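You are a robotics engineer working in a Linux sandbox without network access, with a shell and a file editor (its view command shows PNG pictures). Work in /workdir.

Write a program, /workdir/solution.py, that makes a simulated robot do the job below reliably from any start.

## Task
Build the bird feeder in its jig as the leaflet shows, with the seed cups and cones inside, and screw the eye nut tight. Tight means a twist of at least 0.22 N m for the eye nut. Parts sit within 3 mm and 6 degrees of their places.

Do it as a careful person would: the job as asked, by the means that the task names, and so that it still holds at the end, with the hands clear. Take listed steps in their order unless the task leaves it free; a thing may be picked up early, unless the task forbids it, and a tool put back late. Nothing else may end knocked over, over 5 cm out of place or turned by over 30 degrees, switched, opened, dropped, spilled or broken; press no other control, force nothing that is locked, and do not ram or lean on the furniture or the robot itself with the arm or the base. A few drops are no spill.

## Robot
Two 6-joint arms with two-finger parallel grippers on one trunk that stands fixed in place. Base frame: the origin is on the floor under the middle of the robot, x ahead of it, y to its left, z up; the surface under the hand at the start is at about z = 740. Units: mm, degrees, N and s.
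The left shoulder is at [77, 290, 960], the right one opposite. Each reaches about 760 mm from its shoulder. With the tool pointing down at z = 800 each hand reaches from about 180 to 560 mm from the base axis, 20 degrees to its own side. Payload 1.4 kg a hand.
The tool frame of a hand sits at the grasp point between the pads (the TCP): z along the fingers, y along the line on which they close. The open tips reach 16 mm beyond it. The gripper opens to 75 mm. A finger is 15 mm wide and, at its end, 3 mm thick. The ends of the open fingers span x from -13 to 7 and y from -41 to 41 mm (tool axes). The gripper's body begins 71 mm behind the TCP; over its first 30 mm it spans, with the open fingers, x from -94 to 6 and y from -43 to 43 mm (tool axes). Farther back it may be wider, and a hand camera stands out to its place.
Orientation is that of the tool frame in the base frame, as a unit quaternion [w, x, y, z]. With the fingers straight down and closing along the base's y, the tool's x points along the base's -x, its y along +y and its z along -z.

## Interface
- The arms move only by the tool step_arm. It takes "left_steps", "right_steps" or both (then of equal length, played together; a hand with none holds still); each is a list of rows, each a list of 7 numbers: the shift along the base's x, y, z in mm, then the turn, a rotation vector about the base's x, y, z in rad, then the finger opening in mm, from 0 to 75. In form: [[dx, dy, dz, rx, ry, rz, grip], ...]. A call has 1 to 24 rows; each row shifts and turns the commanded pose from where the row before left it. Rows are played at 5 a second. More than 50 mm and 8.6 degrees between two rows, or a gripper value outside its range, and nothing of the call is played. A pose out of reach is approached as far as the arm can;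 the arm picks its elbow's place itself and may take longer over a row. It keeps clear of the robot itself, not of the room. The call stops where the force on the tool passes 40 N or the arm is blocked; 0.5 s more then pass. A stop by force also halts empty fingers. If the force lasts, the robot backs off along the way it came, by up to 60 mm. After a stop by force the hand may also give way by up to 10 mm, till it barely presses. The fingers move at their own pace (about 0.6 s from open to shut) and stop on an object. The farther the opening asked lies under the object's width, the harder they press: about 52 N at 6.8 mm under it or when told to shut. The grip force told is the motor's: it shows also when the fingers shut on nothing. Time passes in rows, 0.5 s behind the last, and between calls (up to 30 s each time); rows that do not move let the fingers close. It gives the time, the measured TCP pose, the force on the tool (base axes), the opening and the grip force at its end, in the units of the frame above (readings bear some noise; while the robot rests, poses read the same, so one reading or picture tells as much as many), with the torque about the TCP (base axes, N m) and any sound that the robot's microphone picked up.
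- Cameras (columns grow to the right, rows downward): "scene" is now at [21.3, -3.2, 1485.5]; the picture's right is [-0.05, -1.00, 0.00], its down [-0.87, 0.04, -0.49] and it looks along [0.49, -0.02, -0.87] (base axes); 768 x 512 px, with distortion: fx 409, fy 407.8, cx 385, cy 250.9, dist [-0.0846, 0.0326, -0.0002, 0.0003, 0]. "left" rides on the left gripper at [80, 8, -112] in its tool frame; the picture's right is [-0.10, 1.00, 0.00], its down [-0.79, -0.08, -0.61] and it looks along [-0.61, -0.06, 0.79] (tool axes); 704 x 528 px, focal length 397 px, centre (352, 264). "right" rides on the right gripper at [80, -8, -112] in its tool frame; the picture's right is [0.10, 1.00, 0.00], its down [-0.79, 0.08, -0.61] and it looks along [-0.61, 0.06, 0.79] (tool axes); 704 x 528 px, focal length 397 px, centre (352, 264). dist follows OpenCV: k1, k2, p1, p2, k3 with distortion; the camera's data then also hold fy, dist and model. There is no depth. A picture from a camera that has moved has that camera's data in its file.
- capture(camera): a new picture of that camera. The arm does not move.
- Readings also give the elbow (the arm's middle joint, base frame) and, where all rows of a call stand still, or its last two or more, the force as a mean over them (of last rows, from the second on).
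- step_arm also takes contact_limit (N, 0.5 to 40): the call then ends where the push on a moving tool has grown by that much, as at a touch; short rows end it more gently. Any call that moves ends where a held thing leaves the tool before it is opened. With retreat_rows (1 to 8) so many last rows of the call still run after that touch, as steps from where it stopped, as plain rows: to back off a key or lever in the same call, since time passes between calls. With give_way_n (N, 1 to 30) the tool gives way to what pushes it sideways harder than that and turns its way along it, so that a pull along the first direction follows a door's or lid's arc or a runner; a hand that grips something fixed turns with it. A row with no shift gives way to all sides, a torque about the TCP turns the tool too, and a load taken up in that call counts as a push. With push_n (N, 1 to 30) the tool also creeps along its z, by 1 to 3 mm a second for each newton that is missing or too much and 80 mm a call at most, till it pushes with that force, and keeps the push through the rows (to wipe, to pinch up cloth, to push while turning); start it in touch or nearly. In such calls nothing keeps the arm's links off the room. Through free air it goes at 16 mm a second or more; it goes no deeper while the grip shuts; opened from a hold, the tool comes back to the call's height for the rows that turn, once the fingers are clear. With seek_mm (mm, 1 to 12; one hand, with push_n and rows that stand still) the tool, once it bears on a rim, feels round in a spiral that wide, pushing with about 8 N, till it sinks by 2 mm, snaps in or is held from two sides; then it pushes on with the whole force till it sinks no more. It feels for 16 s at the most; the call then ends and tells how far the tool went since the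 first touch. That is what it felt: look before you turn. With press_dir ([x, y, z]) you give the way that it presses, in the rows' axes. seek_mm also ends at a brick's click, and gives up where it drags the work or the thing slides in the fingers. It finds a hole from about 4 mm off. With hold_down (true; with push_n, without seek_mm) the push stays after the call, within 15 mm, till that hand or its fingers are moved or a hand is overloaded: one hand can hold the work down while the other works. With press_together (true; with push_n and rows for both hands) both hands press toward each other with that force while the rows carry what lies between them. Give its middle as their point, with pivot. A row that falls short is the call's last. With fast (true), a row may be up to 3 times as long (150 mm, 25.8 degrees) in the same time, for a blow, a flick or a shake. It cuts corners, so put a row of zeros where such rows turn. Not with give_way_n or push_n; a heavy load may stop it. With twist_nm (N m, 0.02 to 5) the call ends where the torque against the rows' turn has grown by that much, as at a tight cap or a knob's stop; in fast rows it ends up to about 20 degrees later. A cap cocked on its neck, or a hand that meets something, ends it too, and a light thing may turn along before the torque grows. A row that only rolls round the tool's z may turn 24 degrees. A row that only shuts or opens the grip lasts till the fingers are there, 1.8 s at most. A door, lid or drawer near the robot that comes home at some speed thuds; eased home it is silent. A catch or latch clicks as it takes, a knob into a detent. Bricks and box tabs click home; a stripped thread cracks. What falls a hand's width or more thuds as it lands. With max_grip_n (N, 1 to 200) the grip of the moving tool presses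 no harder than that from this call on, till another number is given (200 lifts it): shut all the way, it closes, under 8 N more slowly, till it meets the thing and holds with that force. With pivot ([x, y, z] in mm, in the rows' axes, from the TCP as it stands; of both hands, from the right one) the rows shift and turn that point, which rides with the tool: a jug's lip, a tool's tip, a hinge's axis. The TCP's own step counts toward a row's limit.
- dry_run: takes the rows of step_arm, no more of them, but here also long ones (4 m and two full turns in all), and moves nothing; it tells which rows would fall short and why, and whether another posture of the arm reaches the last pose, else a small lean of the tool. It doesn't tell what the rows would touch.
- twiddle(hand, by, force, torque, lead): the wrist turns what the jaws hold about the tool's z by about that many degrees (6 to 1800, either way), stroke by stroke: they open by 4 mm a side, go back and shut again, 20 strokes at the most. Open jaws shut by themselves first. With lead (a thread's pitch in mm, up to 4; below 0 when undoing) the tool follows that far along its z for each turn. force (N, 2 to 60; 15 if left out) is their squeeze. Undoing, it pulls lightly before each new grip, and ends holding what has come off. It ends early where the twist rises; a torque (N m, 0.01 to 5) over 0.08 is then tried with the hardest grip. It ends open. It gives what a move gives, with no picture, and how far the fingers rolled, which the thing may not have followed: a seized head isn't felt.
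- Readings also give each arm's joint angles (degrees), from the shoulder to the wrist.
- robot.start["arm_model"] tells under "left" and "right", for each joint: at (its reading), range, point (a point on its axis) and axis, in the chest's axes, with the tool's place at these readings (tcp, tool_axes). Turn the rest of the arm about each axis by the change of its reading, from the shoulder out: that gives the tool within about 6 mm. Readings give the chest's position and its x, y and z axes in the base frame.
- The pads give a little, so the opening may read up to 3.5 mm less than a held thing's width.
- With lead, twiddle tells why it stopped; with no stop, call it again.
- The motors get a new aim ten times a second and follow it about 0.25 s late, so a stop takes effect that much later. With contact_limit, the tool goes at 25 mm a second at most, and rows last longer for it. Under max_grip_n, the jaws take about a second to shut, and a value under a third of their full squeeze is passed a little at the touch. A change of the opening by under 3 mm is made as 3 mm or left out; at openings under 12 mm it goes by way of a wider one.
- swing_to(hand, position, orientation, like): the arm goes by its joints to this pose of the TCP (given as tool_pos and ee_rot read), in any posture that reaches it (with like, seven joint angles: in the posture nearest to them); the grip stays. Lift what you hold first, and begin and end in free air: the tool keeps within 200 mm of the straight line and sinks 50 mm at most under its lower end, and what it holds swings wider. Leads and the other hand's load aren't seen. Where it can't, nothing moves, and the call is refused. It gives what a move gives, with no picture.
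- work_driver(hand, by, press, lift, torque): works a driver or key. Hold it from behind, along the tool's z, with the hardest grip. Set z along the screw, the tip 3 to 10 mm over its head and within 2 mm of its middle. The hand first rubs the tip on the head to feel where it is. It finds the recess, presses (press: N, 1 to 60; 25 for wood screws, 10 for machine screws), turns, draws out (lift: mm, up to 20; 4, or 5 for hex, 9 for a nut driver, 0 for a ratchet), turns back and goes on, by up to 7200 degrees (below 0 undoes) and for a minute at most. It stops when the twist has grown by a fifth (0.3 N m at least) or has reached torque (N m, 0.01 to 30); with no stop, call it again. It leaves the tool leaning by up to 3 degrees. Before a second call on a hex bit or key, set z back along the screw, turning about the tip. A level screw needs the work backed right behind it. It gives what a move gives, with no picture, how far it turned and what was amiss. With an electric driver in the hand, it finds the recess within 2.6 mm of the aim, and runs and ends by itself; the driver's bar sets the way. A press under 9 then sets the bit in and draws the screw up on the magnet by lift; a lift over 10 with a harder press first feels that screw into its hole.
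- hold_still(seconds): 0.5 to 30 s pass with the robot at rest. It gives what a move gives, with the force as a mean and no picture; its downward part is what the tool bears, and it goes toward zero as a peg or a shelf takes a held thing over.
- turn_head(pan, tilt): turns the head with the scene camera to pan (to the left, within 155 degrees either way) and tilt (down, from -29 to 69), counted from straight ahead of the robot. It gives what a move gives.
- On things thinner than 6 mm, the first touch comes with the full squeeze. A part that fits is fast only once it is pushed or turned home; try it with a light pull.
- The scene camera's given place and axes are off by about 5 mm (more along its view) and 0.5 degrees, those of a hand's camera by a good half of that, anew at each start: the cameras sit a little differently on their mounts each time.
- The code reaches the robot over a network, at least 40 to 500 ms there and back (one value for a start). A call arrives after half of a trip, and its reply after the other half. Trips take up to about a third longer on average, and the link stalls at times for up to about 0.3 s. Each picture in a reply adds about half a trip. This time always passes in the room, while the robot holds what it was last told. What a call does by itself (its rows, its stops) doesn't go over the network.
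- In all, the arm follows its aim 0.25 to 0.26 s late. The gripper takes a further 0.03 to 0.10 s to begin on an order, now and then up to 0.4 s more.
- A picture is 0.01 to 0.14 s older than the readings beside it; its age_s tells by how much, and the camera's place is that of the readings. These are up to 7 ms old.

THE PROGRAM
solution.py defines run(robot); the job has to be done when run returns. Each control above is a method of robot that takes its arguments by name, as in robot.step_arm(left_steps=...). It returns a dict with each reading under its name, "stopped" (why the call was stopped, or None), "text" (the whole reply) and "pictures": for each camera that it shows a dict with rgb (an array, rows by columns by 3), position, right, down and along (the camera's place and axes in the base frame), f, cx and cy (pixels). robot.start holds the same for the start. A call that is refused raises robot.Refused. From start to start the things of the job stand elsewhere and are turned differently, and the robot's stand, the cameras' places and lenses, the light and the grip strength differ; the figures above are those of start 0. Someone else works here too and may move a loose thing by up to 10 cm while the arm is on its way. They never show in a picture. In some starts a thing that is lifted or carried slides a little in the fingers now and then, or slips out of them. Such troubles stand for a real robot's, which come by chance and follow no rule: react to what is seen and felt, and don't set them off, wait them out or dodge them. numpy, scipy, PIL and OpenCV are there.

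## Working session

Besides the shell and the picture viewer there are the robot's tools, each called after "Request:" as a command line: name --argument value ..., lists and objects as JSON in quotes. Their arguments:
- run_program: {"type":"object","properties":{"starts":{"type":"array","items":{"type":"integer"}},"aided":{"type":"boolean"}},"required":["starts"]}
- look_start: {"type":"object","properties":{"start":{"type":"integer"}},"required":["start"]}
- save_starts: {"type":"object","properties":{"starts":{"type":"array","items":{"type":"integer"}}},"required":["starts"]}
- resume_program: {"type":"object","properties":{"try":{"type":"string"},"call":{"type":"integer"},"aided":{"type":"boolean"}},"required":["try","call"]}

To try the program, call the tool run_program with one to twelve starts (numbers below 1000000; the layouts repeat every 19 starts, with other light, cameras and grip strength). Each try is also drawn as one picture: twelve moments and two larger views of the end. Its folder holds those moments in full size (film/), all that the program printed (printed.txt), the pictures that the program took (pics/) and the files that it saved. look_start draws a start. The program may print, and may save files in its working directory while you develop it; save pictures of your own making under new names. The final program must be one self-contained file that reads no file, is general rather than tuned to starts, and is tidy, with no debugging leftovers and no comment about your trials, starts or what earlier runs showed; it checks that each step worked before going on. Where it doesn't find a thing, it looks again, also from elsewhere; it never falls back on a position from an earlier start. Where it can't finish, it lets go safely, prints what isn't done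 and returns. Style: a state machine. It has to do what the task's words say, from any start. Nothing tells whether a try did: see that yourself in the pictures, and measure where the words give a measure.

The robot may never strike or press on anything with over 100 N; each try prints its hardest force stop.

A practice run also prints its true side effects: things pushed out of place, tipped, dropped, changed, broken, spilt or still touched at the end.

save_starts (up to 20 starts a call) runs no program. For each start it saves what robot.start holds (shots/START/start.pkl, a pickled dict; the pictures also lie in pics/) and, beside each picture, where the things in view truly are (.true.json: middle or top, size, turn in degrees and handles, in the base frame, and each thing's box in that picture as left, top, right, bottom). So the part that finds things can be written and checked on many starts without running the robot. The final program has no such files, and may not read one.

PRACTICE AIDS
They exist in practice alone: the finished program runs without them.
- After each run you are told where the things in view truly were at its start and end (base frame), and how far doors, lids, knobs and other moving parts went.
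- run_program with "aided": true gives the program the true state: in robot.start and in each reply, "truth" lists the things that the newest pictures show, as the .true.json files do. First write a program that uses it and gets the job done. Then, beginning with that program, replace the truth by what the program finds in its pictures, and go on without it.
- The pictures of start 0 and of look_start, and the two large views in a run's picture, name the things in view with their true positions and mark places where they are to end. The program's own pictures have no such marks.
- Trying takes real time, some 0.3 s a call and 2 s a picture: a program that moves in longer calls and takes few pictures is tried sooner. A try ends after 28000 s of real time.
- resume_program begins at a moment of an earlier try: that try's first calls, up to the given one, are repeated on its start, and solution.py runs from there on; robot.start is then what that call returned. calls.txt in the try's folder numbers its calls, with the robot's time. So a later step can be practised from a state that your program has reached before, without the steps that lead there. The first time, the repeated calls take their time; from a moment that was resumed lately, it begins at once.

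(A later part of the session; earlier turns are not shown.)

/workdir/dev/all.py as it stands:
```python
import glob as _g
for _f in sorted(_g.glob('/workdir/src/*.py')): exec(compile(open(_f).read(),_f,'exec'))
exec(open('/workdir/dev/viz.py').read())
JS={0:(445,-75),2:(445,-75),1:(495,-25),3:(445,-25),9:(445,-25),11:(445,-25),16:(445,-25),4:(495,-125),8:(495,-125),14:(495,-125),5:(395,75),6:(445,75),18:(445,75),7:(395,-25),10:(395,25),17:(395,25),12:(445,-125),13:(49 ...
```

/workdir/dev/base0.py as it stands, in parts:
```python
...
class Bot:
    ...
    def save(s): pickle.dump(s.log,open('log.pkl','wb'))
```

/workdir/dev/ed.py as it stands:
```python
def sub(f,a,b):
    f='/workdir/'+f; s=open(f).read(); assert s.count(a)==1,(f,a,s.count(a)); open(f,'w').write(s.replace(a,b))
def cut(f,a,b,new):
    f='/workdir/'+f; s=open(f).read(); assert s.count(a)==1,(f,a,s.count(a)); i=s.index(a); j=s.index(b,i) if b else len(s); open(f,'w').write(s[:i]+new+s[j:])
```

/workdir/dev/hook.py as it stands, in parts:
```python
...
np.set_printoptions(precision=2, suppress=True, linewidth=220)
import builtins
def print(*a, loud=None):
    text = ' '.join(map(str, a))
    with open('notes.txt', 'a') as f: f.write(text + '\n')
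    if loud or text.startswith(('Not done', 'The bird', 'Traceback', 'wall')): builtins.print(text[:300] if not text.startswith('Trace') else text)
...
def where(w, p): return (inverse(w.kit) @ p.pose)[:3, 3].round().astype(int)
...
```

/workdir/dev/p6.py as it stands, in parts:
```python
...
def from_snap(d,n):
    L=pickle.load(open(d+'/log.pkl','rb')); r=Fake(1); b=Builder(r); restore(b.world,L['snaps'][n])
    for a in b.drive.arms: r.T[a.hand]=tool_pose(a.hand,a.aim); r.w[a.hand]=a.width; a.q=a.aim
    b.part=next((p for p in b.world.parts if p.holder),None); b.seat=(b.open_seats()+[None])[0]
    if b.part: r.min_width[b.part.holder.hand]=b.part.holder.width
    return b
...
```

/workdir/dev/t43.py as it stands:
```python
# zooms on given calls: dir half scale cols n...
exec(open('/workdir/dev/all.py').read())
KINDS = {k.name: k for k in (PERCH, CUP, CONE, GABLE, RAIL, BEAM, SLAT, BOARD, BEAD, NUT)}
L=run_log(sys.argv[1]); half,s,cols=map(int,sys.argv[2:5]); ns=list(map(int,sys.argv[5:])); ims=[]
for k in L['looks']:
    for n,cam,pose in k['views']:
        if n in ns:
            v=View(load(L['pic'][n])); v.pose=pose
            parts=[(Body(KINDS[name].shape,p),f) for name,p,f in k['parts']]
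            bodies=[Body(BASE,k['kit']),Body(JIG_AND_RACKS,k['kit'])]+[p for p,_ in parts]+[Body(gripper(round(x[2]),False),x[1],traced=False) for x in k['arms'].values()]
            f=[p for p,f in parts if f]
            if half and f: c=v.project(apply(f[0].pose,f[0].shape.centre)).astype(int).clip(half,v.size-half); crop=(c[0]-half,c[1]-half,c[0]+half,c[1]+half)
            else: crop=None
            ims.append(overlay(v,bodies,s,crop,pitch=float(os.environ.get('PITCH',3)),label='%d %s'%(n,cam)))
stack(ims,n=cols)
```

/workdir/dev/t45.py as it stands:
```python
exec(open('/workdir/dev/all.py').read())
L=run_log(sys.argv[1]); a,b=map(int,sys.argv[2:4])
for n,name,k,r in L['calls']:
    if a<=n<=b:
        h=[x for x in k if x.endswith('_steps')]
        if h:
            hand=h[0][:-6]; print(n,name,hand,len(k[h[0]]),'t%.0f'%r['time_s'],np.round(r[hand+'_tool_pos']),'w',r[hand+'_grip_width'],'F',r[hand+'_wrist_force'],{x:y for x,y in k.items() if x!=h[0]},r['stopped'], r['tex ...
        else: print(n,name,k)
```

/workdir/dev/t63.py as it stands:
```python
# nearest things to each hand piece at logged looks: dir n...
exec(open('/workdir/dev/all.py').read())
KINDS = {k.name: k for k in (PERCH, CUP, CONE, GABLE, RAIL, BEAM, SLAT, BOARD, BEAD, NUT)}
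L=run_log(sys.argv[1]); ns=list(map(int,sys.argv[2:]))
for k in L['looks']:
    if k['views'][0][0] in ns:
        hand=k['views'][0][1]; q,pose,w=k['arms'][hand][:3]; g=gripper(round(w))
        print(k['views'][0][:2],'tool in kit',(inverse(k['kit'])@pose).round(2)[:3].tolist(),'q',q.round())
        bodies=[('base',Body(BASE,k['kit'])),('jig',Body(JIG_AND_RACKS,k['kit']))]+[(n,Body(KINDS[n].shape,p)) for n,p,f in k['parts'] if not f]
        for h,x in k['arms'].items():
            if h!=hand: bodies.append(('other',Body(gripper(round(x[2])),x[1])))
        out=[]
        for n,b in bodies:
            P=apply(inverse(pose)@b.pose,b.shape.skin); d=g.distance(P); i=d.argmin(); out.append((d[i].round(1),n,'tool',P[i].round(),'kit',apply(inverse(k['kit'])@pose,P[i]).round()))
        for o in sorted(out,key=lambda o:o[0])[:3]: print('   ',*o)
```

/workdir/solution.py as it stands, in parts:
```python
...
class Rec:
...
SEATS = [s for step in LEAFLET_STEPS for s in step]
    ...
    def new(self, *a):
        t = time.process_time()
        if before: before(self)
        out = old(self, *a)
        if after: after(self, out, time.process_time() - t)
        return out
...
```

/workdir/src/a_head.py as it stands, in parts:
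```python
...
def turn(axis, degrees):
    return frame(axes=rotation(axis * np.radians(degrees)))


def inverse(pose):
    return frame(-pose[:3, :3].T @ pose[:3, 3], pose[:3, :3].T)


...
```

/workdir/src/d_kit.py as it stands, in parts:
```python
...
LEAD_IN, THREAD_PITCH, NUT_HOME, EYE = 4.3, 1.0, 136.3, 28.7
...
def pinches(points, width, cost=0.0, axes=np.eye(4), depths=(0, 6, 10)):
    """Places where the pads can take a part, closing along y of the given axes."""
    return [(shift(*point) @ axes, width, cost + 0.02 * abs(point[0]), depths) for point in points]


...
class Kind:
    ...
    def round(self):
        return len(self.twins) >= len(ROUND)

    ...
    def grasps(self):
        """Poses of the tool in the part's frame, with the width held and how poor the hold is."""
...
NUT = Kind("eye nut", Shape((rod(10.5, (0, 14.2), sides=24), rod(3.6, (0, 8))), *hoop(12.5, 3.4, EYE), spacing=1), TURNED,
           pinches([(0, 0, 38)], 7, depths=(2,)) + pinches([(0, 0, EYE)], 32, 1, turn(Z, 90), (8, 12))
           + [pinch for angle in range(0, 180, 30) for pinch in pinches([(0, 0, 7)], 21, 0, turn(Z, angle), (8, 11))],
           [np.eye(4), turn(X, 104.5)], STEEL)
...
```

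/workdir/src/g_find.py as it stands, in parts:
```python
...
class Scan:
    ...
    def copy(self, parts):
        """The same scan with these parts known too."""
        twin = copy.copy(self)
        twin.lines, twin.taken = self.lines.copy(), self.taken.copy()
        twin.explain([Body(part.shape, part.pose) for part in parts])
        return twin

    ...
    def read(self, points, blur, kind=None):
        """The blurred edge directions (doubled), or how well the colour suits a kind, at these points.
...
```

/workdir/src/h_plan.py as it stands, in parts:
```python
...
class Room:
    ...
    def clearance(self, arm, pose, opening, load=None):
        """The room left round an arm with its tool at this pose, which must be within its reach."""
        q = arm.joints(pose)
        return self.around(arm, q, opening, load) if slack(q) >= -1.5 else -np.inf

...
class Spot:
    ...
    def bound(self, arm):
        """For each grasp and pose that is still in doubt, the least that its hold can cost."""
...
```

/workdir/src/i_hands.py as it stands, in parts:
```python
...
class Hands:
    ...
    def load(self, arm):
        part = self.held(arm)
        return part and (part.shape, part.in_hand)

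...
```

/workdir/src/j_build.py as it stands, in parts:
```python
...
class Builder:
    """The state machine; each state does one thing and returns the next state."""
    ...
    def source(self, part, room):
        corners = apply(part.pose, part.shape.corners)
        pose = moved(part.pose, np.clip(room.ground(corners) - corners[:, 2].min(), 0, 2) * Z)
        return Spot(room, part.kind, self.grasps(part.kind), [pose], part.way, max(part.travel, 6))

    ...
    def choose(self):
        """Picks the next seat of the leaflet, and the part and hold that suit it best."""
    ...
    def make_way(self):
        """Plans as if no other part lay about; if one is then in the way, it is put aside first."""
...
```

View /workdir/pics/z.png

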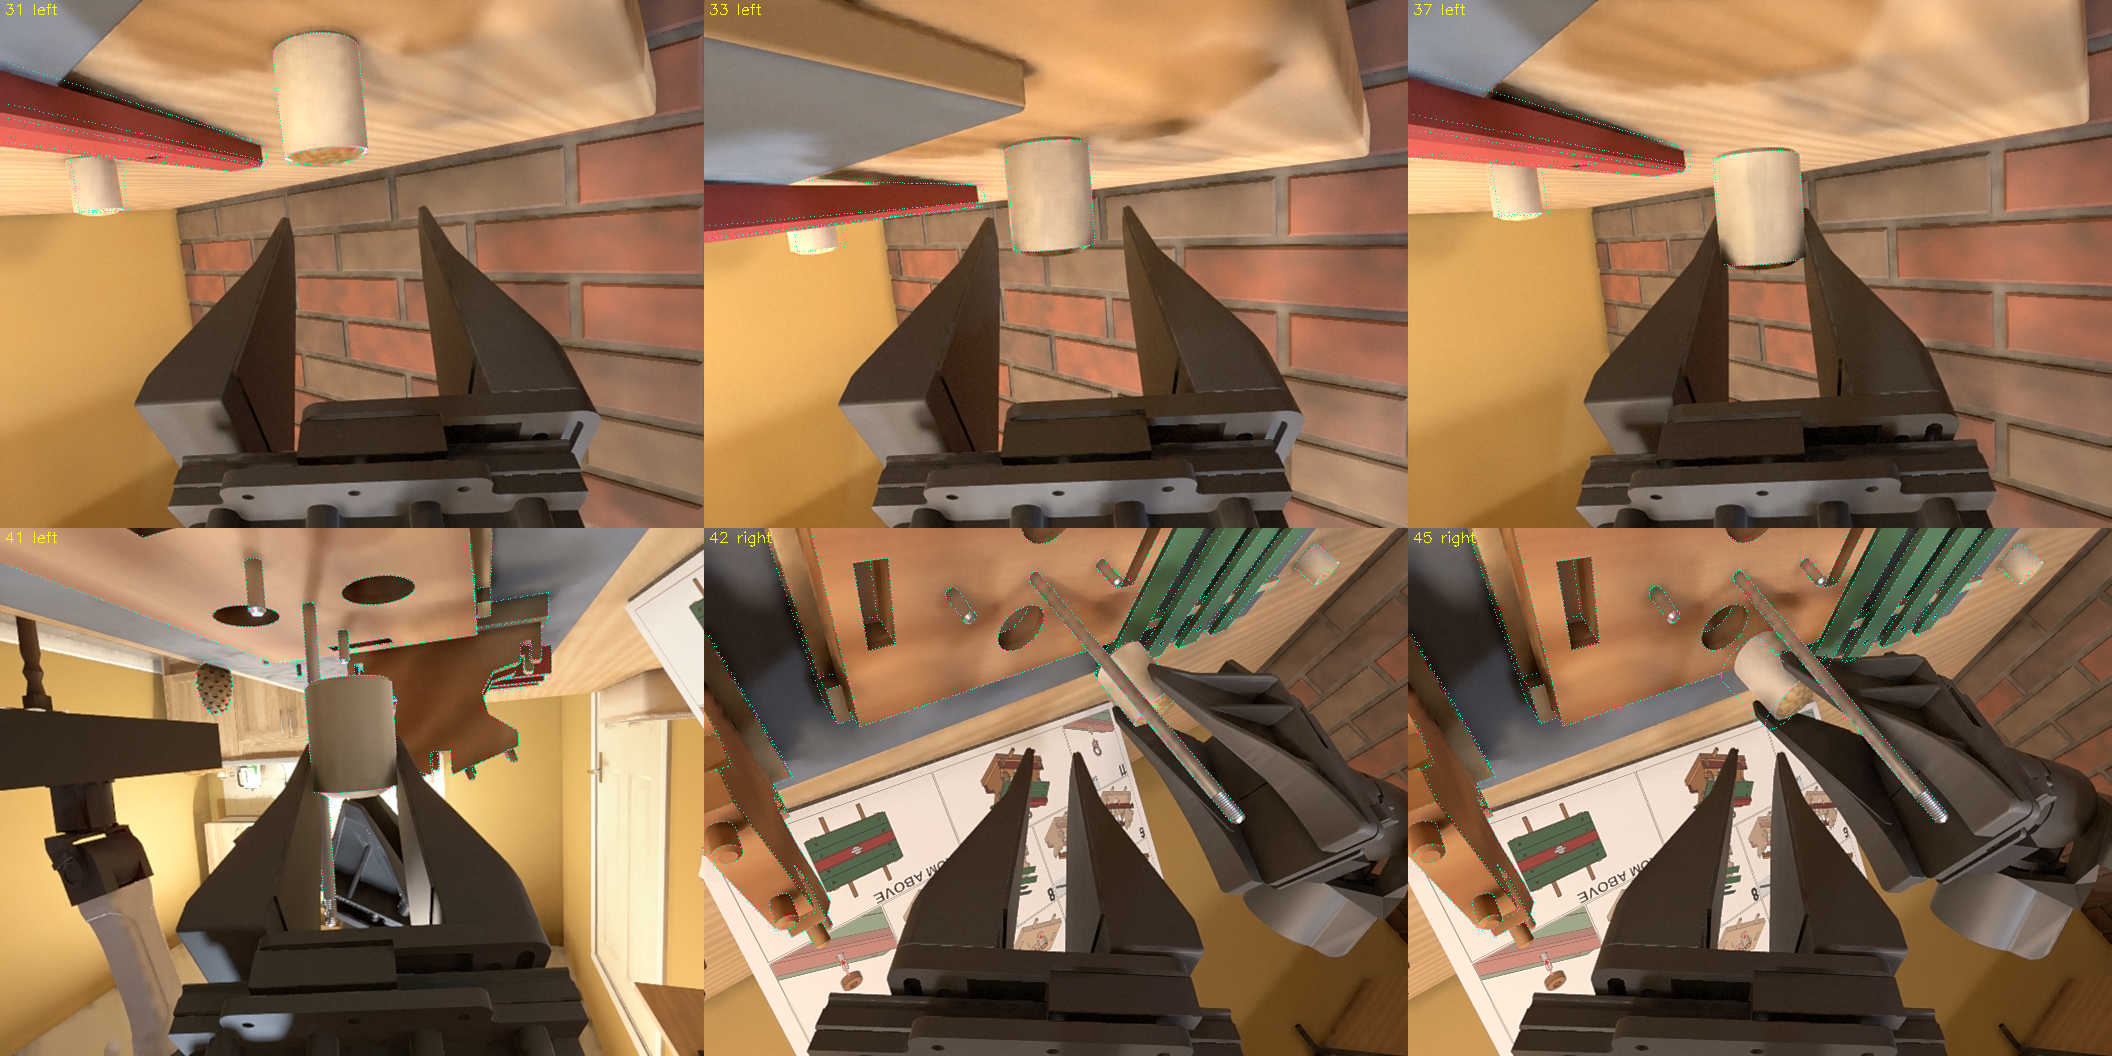

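```bash
cd /workdir; sed -n 1,83p src/c_arm.py; cat dev/fake.py
```

```text
# ---------------------------------------------------------------- the arms' geometry

UPPER_ARM, FOREARM, FOREARM_BEND, WRIST_LINK = 264.0, 252.24, 13.76, 74.0
TCP_FROM_WRIST = np.array([44.0, 0.0, 166.3])
LOWEST = np.array([-140.0, -80.0, 23.0, -85.0, 8.0, -114.0])
HIGHEST = np.array([165.0, 110.0, 165.0, 85.0, 172.0, 114.0])
PARKED = np.array([[-32.0, 2, 99, 69, 90, -30], [-40, -5, 95, 69, 90, -30], [-15, -10, 105, 69, 90, -15]])
SIDE = {"left": -1, "right": 1}
AJAR, EMPTY = 14, 1.5


def arm_base(hand):
    return np.array([60.0, -300.0 * SIDE[hand], 960.1])


def joint_frames(hand, q):
    """The frame behind each joint, and last that of the tool."""
    side = SIDE[hand]
    steps = (frame(arm_base(hand)) @ turn(Z, side * q[0]),
             shift(20) @ turn(Y, q[1]),
             shift(z=UPPER_ARM) @ turn(Y, q[2] - FOREARM_BEND),
             shift(z=FOREARM) @ turn(Y, q[3] + FOREARM_BEND),
             shift(z=WRIST_LINK) @ turn(X, side * (q[4] - 90)),
             turn(Z, side * q[5]),
             frame(TCP_FROM_WRIST))
    return np.array(list(itertools.accumulate(steps, np.matmul)))


def tool_pose(hand, q):
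    return joint_frames(hand, q)[-1]


def jacobian(hand, q):
    """The tool's twist for one degree of each joint."""
    frames = joint_frames(hand, q)
    axes = frames[range(6), :3, (2, 1, 1, 1, 0, 2)] * np.array([SIDE[hand], 1, 1, 1, SIDE[hand], SIDE[hand]])[:, None]
    return np.vstack([np.cross(axes, frames[6, :3, 3] - frames[:6, :3, 3]).T, axes.T]) * np.pi / 180


def joints_for(hand, poses):
    """The joint angles that give these tool poses; beyond its reach the elbow's angle runs out of range."""
    side, axes = SIDE[hand], poses[..., :3, :3]
    wrist = poses[..., :3, 3] - axes @ TCP_FROM_WRIST - arm_base(hand)
    yaw = np.arctan2(wrist[..., 1], wrist[..., 0])
    cos, sin = np.cos(yaw)[..., None], np.sin(yaw)[..., None]
    ahead, across = cos * axes[..., 0, :] + sin * axes[..., 1, :], cos * axes[..., 1, :] - sin * axes[..., 0, :]
    pitch = np.arctan2(ahead[..., 2], axes[..., 2, 2]) % (2 * np.pi)
    out = np.hypot(wrist[..., 0], wrist[..., 1]) - 20 - WRIST_LINK * np.sin(pitch)
    up = wrist[..., 2] - WRIST_LINK * np.cos(pitch)
    fold = (out ** 2 + up ** 2 - UPPER_ARM ** 2 - FOREARM ** 2) / (2 * UPPER_ARM * FOREARM)
    elbow = np.arccos(fold.clip(-1, 1))
    shoulder = np.arctan2(out, up) - np.arctan2(FOREARM * np.sin(elbow), UPPER_ARM + FOREARM * np.cos(elbow))
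    q = np.degrees(np.stack([side * yaw, shoulder, elbow, pitch - shoulder - elbow,
                             -side * np.arcsin(across[..., 2].clip(-1, 1)),
                             side * np.arctan2(across[..., 0], across[..., 1])], -1))
    q[..., 2] -= 100 * np.maximum(fold - 1, 0)
    return q + (0, 0, FOREARM_BEND, -FOREARM_BEND, 90, 0)


def slack(q):
    """Degrees to the nearest joint limit; those of the wrist count for less as two of its axes come into line."""
    spare = np.minimum(q - LOWEST, HIGHEST - q)
    spare[..., 3::2] = np.minimum(spare[..., 3::2], spare[..., 3::2] * abs(np.sin(np.radians(q[..., 4:5]))))
    return spare.min(-1)


def within_limits(hand, q):
    """The posture within the joints' limits that brings the tool nearest to where this one would."""
    low, high, weights = LOWEST - 1.8, HIGHEST + 1.8, np.repeat((1, 90), 3)
    nearest = q.clip(low, high)
    for _ in range(4 * (nearest != q).any()):
        rows = jacobian(hand, nearest) * weights[:, None] * ((low < nearest) & (nearest < high))
        error = twist_between(tool_pose(hand, nearest), tool_pose(hand, q)) * weights
        nearest = (nearest + np.linalg.solve(rows.T @ rows + 0.1 * np.eye(6), rows.T @ error)).clip(low, high)
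    return nearest


def read_pose(reply, hand):
    return frame(reply[hand + "_tool_pos"], Rotation.from_quat(np.roll(reply[hand + "_ee_rot"], -1)).as_matrix())


class Fake:
    class Refused(Exception): pass
    def __init__(s,n):
        s.start=pickle.load(open('/workdir/shots/%d/start.pkl'%n,'rb')); s.T={h:read_pose(s.start,h) for h in HANDS}; s.w={h:75. for h in HANDS}; s.t=0; s.n=0; s.min_width={h:0 for h in HANDS}
    def reply(s):
        r={'stopped':None,'text':'','time_s':s.t}
        for h in HANDS:
            r[h+'_tool_pos']=s.T[h][:3,3].copy(); r[h+'_ee_rot']=np.roll(Rotation.from_matrix(s.T[h][:3,:3]).as_quat(),1); r[h+'_grip_width']=s.w[h]; r[h+'_wrist_force']=[0,0,0]; r[h+'_moment']=[0,0,0]
        return r
    def step_arm(s,left_steps=(),right_steps=(),**k):
        s.n+=1
        for h,rows in zip(HANDS,(left_steps,right_steps)):
            assert len(rows)<=24
            for r in rows:
                r=np.array(r); assert np.linalg.norm(r[:3])<=50 and np.degrees(np.linalg.norm(r[3:6]))<=8.6,r
                s.T[h]=nudged(s.T[h],r[:6]); s.w[h]=max(r[6],s.min_width[h]); s.t+=.2
                if slack(joints_for(h,s.T[h]))<-1: print('   FAKE: out of reach',joints_for(h,s.T[h]))
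        s.t+=.6
        return s.reply()
    def turn_head(s,**k): return s.reply()
def fake_world(n):
    r=Fake(n); d=Drive(r); w=World(r,d); w.set_kit(shift(*JS[n%19],778)); return r,d,w,Hands(d,w)
```

```bash
cd /workdir; cp -r src bak/src_1915; python3 - <<'E'
exec(open('dev/ed.py').read())
sub('src/d_kit.py',"pinches([(0, 0, EYE)], 32, 1, turn(Z, 90), (8, 12))","pinches([(0, 0, EYE)], 32, 1, turn(Z, 90), (8, 12, 14))")
sub('src/d_kit.py',"21, 0, turn(Z, angle), (8, 11))]","21, 0, turn(Z, angle), (8, 11, 13))]")
E
cat > dev/t64.py <<'E'
exec(open('/workdir/dev/p6.py').read())
d=sys.argv[1]; L=pickle.load(open(d+'/log.pkl','rb')); print(list(L['snaps']))
for n in list(L['snaps'])[-4:]:
    b=from_snap(d,n); w=b.world
    seats = Builder.open_seats
    b.open_seats=lambda: [SEATS[19]]
    nut=[p for p in w.parts if p.kind is NUT][0]; print(n,(inverse(w.kit)@nut.pose).round(2))
    t=time.time()
    try:
        s=b.choose()
        if s.__name__=='make_way': s=b.make_way()
    except Trouble as e: print(e)
    print(time.time()-t)
E
python3 dev/t64.py runs/026_start127; cat notes.txt; rm notes.txt; sed -n '/take eye nut/,$p' runs/026_start127/printed.txt | cut -c1-250 | head -20
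```

```text
[15, 24, 35, 54, 66, 82, 93, 110, 123, 143, 150, 152, 163, 165, 176]
152 [[  -0.48    0.03   -0.88 -133.38]
 [  -0.88    0.01    0.48 -428.46]
 [   0.03    1.      0.02  -29.86]
 [   0.      0.      0.      1.  ]]
no way was found to take the eye nut
10.786010026931763
163 [[  -0.48    0.03   -0.88 -133.38]
 [  -0.88    0.01    0.48 -428.46]
 [   0.03    1.      0.02  -29.86]
 [   0.      0.      0.      1.  ]]
no way was found to take the eye nut
9.75887417793274
165 [[  -0.48    0.03   -0.88 -133.38]
 [  -0.88    0.01    0.48 -428.46]
 [   0.03    1.      0.02  -29.86]
 [   0.      0.      0.      1.  ]]
no way was found to take the eye nut
9.341571807861328
176 [[  -0.48    0.03   -0.88 -133.38]
 [  -0.88    0.01    0.48 -428.46]
 [   0.03    1.      0.02  -29.86]
 [   0.      0.      0.      1.  ]]
no way was found to take the eye nut
9.52255630493164
   == take eye nut [-137 -426  -21] for 19 call 143 cost 13.8 right g [-5.4 -9.3  9.2] z [ 0.5  0.3 -0.8] [ 0.9 -0.5 -0.2] stop 0 sl 1  1s
      look r#145 d1.7/0.2 | [ 2.8 -3.  -0.8 -1.  -2.3  2.4] s0.53
      look r#148 d1.7/0.2 | [ 0.9  0.2 -7.9  5.7  9.8 -0.3] s0.54
Trouble: no way was found to take the eye nut.
      look l#157 d1.3/0.2
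      look l#159 d0.7/0.2
      look r#161 d0.8/0.2
      look r#163 d1.0/0.2
   survey [(' beam', 4.8, 59, -381, -12, 5), ('board', 4.3, 40, 383, -22, 2), ('pacer', 3.7, -86, -286, -24, 0), ('e nut', 2.2, -133, -428, -30, 89)] missing [] 0s
Trouble: no way was found to take the eye nut.
      look l#170 d0.9/0.2
      look l#172 d0.4/0.2
      look r#174 d0.6/0.1
      look r#176 d0.8/0.2
   survey [(' beam', 4.8, 59, -381, -12, 5), ('board', 4.3, 40, 383, -22, 2), ('pacer', 3.7, -86, -286, -24, 0), ('e nut', 2.2, -133, -428, -30, 89)] missing [] 0s
Trouble: no way was found to take the eye nut.
Not done: put in the eye nut; tighten the eye nut.
wall 592 {'step_arm': 445, 'capture': 79} cpu 50 MB 232
```

```bash
cd /workdir; cat >> dev/t64.py <<'E'
room=w.room(None,[nut]); src=b.source(nut,room); print((inverse(w.kit)@src.poses[0])[:3,3], w.kit[:3,3])
for arm in b.drive.arms:
    B=src.bound(arm).copy(); print(arm.hand,np.isfinite(B).sum(),B.min())
    rows=[]
    for i,c in zip(*np.where(np.isfinite(B))):
        pose=src.poses[c]@src.grasps[0][i]; wd=src.grasps[1][i]
        rows.append((round(float(room.clearance(arm,pose,wd+8)),1),B[i,c].round(1),wd,pose[:3,2].round(1),pose[:3,1].round(1),(inverse(w.kit)@pose)[:3,3].round()))
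    for r in sorted(rows,key=lambda r:-r[0])[:12]: print('  ',*r)
E
sed -i 's/\[-4:\]/[-1:]/' dev/t64.py; sed -i 's/^import builtins$/import builtins, os/; s/    with open(.notes.txt., .a.) as f/    if os.path.exists("dev\/hook.py"): return builtins.print(text)\n&/' dev/hook.py; sed -n 1,16p dev/hook.py; python3 dev/t64.py runs/026_start127; sed -n '/^class Floor/,/^def [a-z_]*(/p' src/g_find.py;  sed -n '/^def resting_doubt/,/^def [a-z_]*(/p' src/g_find.py
```

```text
# ---- development only
import pickle, time, traceback, resource
np.set_printoptions(precision=2, suppress=True, linewidth=220)
import builtins, os
def print(*a, loud=None):
    text = ' '.join(map(str, a))
    if os.path.exists("dev/hook.py"): return builtins.print(text)
    with open('notes.txt', 'a') as f: f.write(text + '\n')
    if loud or text.startswith(('Not done', 'The bird', 'Traceback', 'wall')): builtins.print(text[:300] if not text.startswith('Trace') else text)
LOG = {'calls': [], 'looks': [], 'snaps': {}}
WALL = {}
class Rec:
    def __init__(s, robot): s._r = robot; s.start = robot.start; s.Refused = robot.Refused; s.n = 0; s.last = robot.start
    def __getattr__(s, name):
[15, 24, 35, 54, 66, 82, 93, 110, 123, 143, 150, 152, 163, 165, 176]
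176 [[  -0.48    0.03   -0.88 -133.38]
 [  -0.88    0.01    0.48 -428.46]
 [   0.03    1.      0.02  -29.86]
 [   0.      0.      0.      1.  ]]
no way was found to take the eye nut
10.786063432693481
[-133.38 -428.46  -27.86] [502.68  30.73 778.  ]
left 0 inf
right 182 0.12236332837232937
   0.4 1.2 21 [-0.3  0.2 -0.9] [ 0.5  0.9 -0. ] [-135. -427.  -16.]
   0.4 1.2 21 [-0.3  0.2 -0.9] [ 0.5  0.9 -0. ] [-135. -427.  -16.]
   0.1 3.9 21 [-0.5  0.2 -0.9] [ 0.5  0.9 -0. ] [-133. -428.  -17.]
   0.1 3.9 21 [-0.5  0.2 -0.9] [ 0.5  0.9 -0. ] [-133. -428.  -17.]
   -0.0 0.1 32 [-0. -0. -1.] [ 0.5  0.9 -0. ] [-158. -415.  -13.]
   -0.0 0.1 32 [-0. -0. -1.] [ 0.5  0.9 -0. ] [-158. -415.  -13.]
   -0.2 0.5 21 [-0.2  0.1 -1. ] [ 0.5  0.9 -0. ] [-137. -426.  -15.]
   -0.2 0.5 21 [-0.2  0.1 -1. ] [ 0.5  0.9 -0. ] [-137. -426.  -15.]
   -0.5 4.5 21 [-0.5  0.2 -0.9] [ 0.5  0.9 -0. ] [-135. -428.  -18.]
   -0.5 4.5 21 [-0.5  0.2 -0.9] [ 0.5  0.9 -0. ] [-135. -428.  -18.]
   -0.6 0.2 32 [ 0.1 -0.1 -1. ] [ 0.5  0.9 -0. ] [-160. -414.  -13.]
   -0.6 0.2 32 [ 0.1 -0.1 -1. ] [ 0.5  0.9 -0. ] [-160. -414.  -13.]
class Floor:
    """The heights of the table and of what is known to lie on it."""

    def __init__(self, kit, bodies):
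        self.corner = kit[:2, 3] - (320, 800)
        cells = self.corner + 4 * np.stack(np.meshgrid(range(200), range(400), indexing="ij"), -1)
        on_mat = MAT.distance(apply(inverse(kit), np.c_[cells.reshape(-1, 2), np.full(80000, kit[2, 3] + MAT_TOP - 1)])) < 0
        self.heights = np.where(on_mat, MAT_TOP, TABLE_TOP).reshape(200, 400) + kit[2, 3]
        for body in bodies:
            points = apply(body.pose, body.shape.skin)
            np.maximum.at(self.heights, self.cells(points), points[:, 2])

    def cells(self, points):
        return tuple(((points[..., k] - self.corner[k]) / 4).round().astype(int).clip(0, size - 1) for k, size in enumerate((200, 400)))

    def settle(self, kind, rest, places, headings):
        """The poses in which a part comes to rest on what lies under it."""
        poses = np.tile(np.eye(4), (len(places), 1, 1))
        poses[:, :3, :3] = Rotation.from_rotvec(np.outer(headings, Z)).as_matrix()
        poses[:, :2, 3] = places[:, :2]
        lying = rest @ shift(*-kind.shape.centre)
        skin = apply(lying, kind.shape.skin)
        under = skin[skin[:, 2] < skin[:, 2].min() + 3]
        under = under[np.linspace(0, len(under) - 1, 40).astype(int)]
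        heights = self.heights[self.cells(under @ poses[:, :3, :3].transpose(0, 2, 1) + poses[:, None, :3, 3])] - under[:, 2]
        slopes = np.linspace(-0.2, 0.2, 17) if kind.long else np.zeros(1)
        lifts = (heights[:, None] - slopes[:, None] * under[:, 0]).max(2) + 4 * abs(slopes)
        poses[:, 2, 3] = lifts.min(1) - 4 * abs(slopes[lifts.argmin(1)])
        poses[:, :3, :3] = poses[:, :3, :3] @ Rotation.from_rotvec(np.outer(-slopes[lifts.argmin(1)], Y)).as_matrix()
        return poses @ lying

    def lay_flat(self, part):
        """Sets a part that seems to lie on level ground exactly on it; returns whether it does."""
        kind, middle = part.kind, apply(part.pose, part.shape.centre)
        heights = self.heights[self.cells(apply(part.pose, part.shape.skin))]
        up = max((part.pose[:3, :3] @ (rest @ twin)[2, :3] for rest in kind.rests for twin in kind.twins), key=lambda up: up[2])
        pose = nudged(part.pose, lever(part.pose[:3, 3] - middle) @ np.r_[0, 0, 0, np.cross(up, Z)])
        above = apply(pose, part.shape.corners)[:, 2].min() - heights.min()
        flat = np.percentile(heights, 90) < heights.min() + 1 and abs(above) < 6 and up[2] > (0.99 if kind.long else 0.96)
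        if flat:
            part.pose = moved(pose, -above * Z)
        return flat

    def free_places(self, kind, rests, kit):
        """Poses in which a part can be laid on the mat well away from all else, each with a cost."""
        level = self.heights - kit[2, 3] - MAT_TOP
        to_things, to_edge = (4 * cv2.distanceTransform(np.uint8(free), cv2.DIST_L2, 5) for free in (level < 1, level > -1))
        grid = apply(kit, np.array(list(itertools.product(range(-175, 140, 15), range(-390, 400, 15), [0]))))
        found = []
        for rank, rest in enumerate(rests):
            lying = rest @ shift(*-kind.shape.centre)
            skin = apply(lying, kind.shape.skin)
            rim = skin[ConvexHull(skin[:, :2]).vertices]
            rim = np.vstack([rim[::len(rim) // 12 + 1] * share for share in (1, 0.75, 0.5, 0.25)])
            for heading in (0,) if kind.round and not rank else range(0, 360, 30):
                cells = self.cells(grid[:, None] + apply(turn(Z, heading), rim))
                spare = np.minimum(to_things[cells].min(1), 8 * to_edge[cells].min(1))
                costs = np.where(spare > 18, 8 * np.exp(-spare / 30) + 3 * (rank > 0), np.inf)
                while costs.min() < np.inf:
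                    x, y, _ = grid[costs.argmin()]
                    found.append((costs.min(), shift(x, y, kit[2, 3] + MAT_TOP - skin[:, 2].min()) @ turn(Z, heading) @ lying))
                    costs[np.linalg.norm(grid[:, :2] - (x, y), axis=1) < (40 if kind.round and not rank else 150)] = np.inf
        return found


def resting_doubt(kind, pose):
def resting_doubt(kind, pose):
    """The covariance of a part's pose when it was found lying there."""
    long = kind.long
    axis = np.outer(pose[:3, 0], pose[:3, 0]) * long
    cov = np.diag(np.r_[3, 3, 1.5 + 2 * long, np.radians([2, 2, 10 - 7 * long])] ** 2)
    cov[3:, 3:] += axis * np.radians(9) ** 2
    return cov


def guesses(scans, floor, kind, rest, places, effort):
```

```bash
cd /workdir; sed -n '/take eye nut/,$p' runs/026_start129/printed.txt | cut -c1-190; python3 dev/t45.py runs/026_start129 351 366;  python3 dev/t63.py runs/026_start129 357 360 364 | cut -c1-200
```

```text
   == take eye nut [ -24 -453  -26] for 19 call 329 cost 8.5 right g [ 0.  10.2 11. ] z [ 0.2 -0.4 -0.9] [ 0.7 -0.7 -0.3] stop 0 sl 6  1s
      look r#331 d2.0/0.2 | [-0.7 -1.9 -1.5  5.9  2.3  0.5] s0.65
      look r#335 d1.2/0.3 | [ 0.1 -0.7 -1.6  4.2 -5.  -1. ] s0.48
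   == take eye nut [ -25 -455  -26] for 19 call 337 cost 9.5 right g [ 0.  10.2 11. ] z [ 0.2 -0.5 -0.8] [ 0.7 -0.7 -0.3] stop 0 sl 6  0s
      look r#340 d0.7/0.3 | [-1.2  2.  -0.2 -0.2 -0.2 -2.1] s0.42
      look r#342 d1.9/0.1 | [ 2.2 -6.5 -3.8  7.4 -5.7  2.7] s0.47
   shut [-1.8  4.9  0.9 -1.1 -0.4  0.9] 18.6 21 [0.9 0.4 1.6]
      look r#349 d0.9/0.2 | [ 0.5  0.4  0.2  0.   0.2 -0. ] s0.39
Trouble: the eye nut is not seen where it should be.
   -- fit eye nut [  -8 -467    2] for 19 call 350 cost 5.2 right g [-0.1 11.5 12.8] z [ 0.3 -0.5 -0.8] [ 0.7 -0.7 -0.3] stop 0 sl 6  0s
      look r#353 d1.3/0.4 | [ -0.8   2.5   5.4  -5.4  -4.5 -21.7] s0.73
   -- fit eye nut [  8   2 176] for 19 call 353 cost 3.9 right g [-3.2  8.1  9.4] z [ 0.6 -0.7 -0.4] [-0.1  0.9 -0.4] stop 0 sl 11  0s
      look r#357 d1.5/0.1 l#358 d2.2/0.1 | [ 0.3 -1.5  1.  -0.1  0.4  0.3] s0.69
      look r#360 d3.0/0.5 l#361 d0.4/0.1 | [ 1.3 -2.1  1.4  0.4 -0.1 -0.2] s0.71
   hover [-10.4  -2.3  -9.8] tilt [-0.4  0.2  2.5] F [ 2.6 -4.6  3. ]
   down  [-7.  -1.  -5.8] tilt [-1.  -0.6  1.2] F [ 0.6 -4.8  5.3]
      look r#365 d1.2/0.2 l#366 d0.4/0.1 | [ 0.3  0.1  0.8 -0.5 -0.1 -0.5] s0.70
   hover [-0.2 -0.3 -2. ] tilt [1.6 0.1 0.1] F [-0.9 -0.2 -0.4]
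   rub   [0.3 0.1 0.8] tilt [ 1.2 -0.6 -0.3] F [ 1.5 -1.2  1.2]
   down  [0.3 0.7 0.5] tilt [ 0.5 -0.4 -0.3] F [-1.9 -0.4 -0.3]
      look r#371 d0.8/0.2 l#372 d0.4/0.1 | [ 0.8 -0.4  0.7  0.3  0.1  0.3] s0.70
   seen  [-0.6  0.3 -0.2] tilt [ 0.2 -0.3 -0.6] F [-1.9 -0.4 -0.3]
   home  [0.7 0.4 2.8] tilt [ 0.7 -0.2 -0.3] F [-5.1 -0.6  2.3]
      look r#377 d0.8/0.3 l#378 d0.5/0.1 | [ 0.9 -0.2  1.4  1.   0.1 -0.9] s0.74
   END   [-0.2  0.3 -0. ] tilt [-0.3 -0.2  0. ] F [-3.4  0.9  0.2]
Put in: eye nut.
   -- <lambda> eye nut [  0   0 142] for 19 call 379 cost 3.9 right g [-3.2  8.1  9.4] z [ 0.6 -0.7 -0.4] [-0.1  0.9 -0.4] stop 0 sl 10  0s
Not done: tighten the eye nut.
wall 1540 {'step_arm': 1180, 'capture': 152} cpu 176 MB 255
351 step_arm right 24 t899 [ 522. -218. 1009.] w 18.6 F [1.9, 1.6, -1.5] {} None 
352 step_arm right 14 t902 [493. -63. 966.] w 18.6 F [-2.1, -3.1, 0.3] {} None 
353 capture {'camera': 'right'}
354 step_arm right 24 t909 [ 447. -102.  907.] w 18.6 F [1.8, 1.2, -0.4] {} None 
355 step_arm right 22 t914 [505. -85. 954.] w 18.6 F [-0.4, 0.6, -0.4] {} None 
356 step_arm left 20 t919 [ 442.  -45. 1034.] w 14.0 F [-2.5, 1.8, -1.8] {} None 
357 capture {'camera': 'right'}
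358 capture {'camera': 'left'}
359 step_arm right 5 t922 [507. -82. 938.] w 18.6 F [0.6, -2.8, 3.0] {'contact_limit': 15} None 
360 capture {'camera': 'right'}
361 capture {'camera': 'left'}
362 step_arm right 13 t927 [506. -80. 939.] w 18.6 F [2.6, -4.6, 3.0] {} None 
363 step_arm right 18 t931 [503. -79. 934.] w 18.6 F [0.6, -4.8, 5.3] {} None 
364 step_arm right 13 t934 [496. -78. 931.] w 18.6 F [-2.5, 0.6, -2.4] {} None 
365 capture {'camera': 'right'}
366 capture {'camera': 'left'}
(357, 'right') tool in kit [[-0.0, 1.0, -0.08, 9.57], [0.48, 0.07, 0.88, -13.41], [0.88, -0.03, -0.47, 177.16]] q [ 6. 47. 72. 58. 29. 96.]
    12.0 base tool [-22. -10.  27.] kit [ -3.  -1. 146.]
    25.5 gable tool [-147.    4.  -70.] kit [  20. -144.   81.]
    46.1 gable tool [-211.  -11.  -90.] kit [   7. -194.   34.]
(360, 'right') tool in kit [[-0.01, 1.0, -0.07, 12.72], [0.45, 0.06, 0.89, -12.96], [0.89, -0.02, -0.45, 162.38]] q [ 6. 49. 75. 52. 27. 97.]
    1.3 base tool [-10. -11.  17.] kit [  1.  -3. 146.]
    24.8 gable tool [-122.   -1.  -90.] kit [  19. -148.   94.]
    47.1 gable tool [-144.   -4. -135.] kit [  19. -198.   94.]
```

```bash
cd /workdir; PITCH=1.5 python3 dev/t43.py runs/026_start129 70 3 5 331 335 340 342 349; cp pics/z.png pics/z1.png; PITCH=1.5 python3 dev/t43.py runs/026_start127 70 3 5 145 148;  cat > dev/cat.py <<'E'
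import sys
from PIL import Image
a=[Image.open(f'/workdir/pics/{n}.png') for n in sys.argv[1:]]
W=max(i.width for i in a); im=Image.new('RGB',(W,sum(i.height for i in a))); y=0
for i in a: im.paste(i,(0,y)); y+=i.height
im.save('/workdir/pics/z.png')
E
python3 dev/cat.py z1 z
```

```text
(no output)
```

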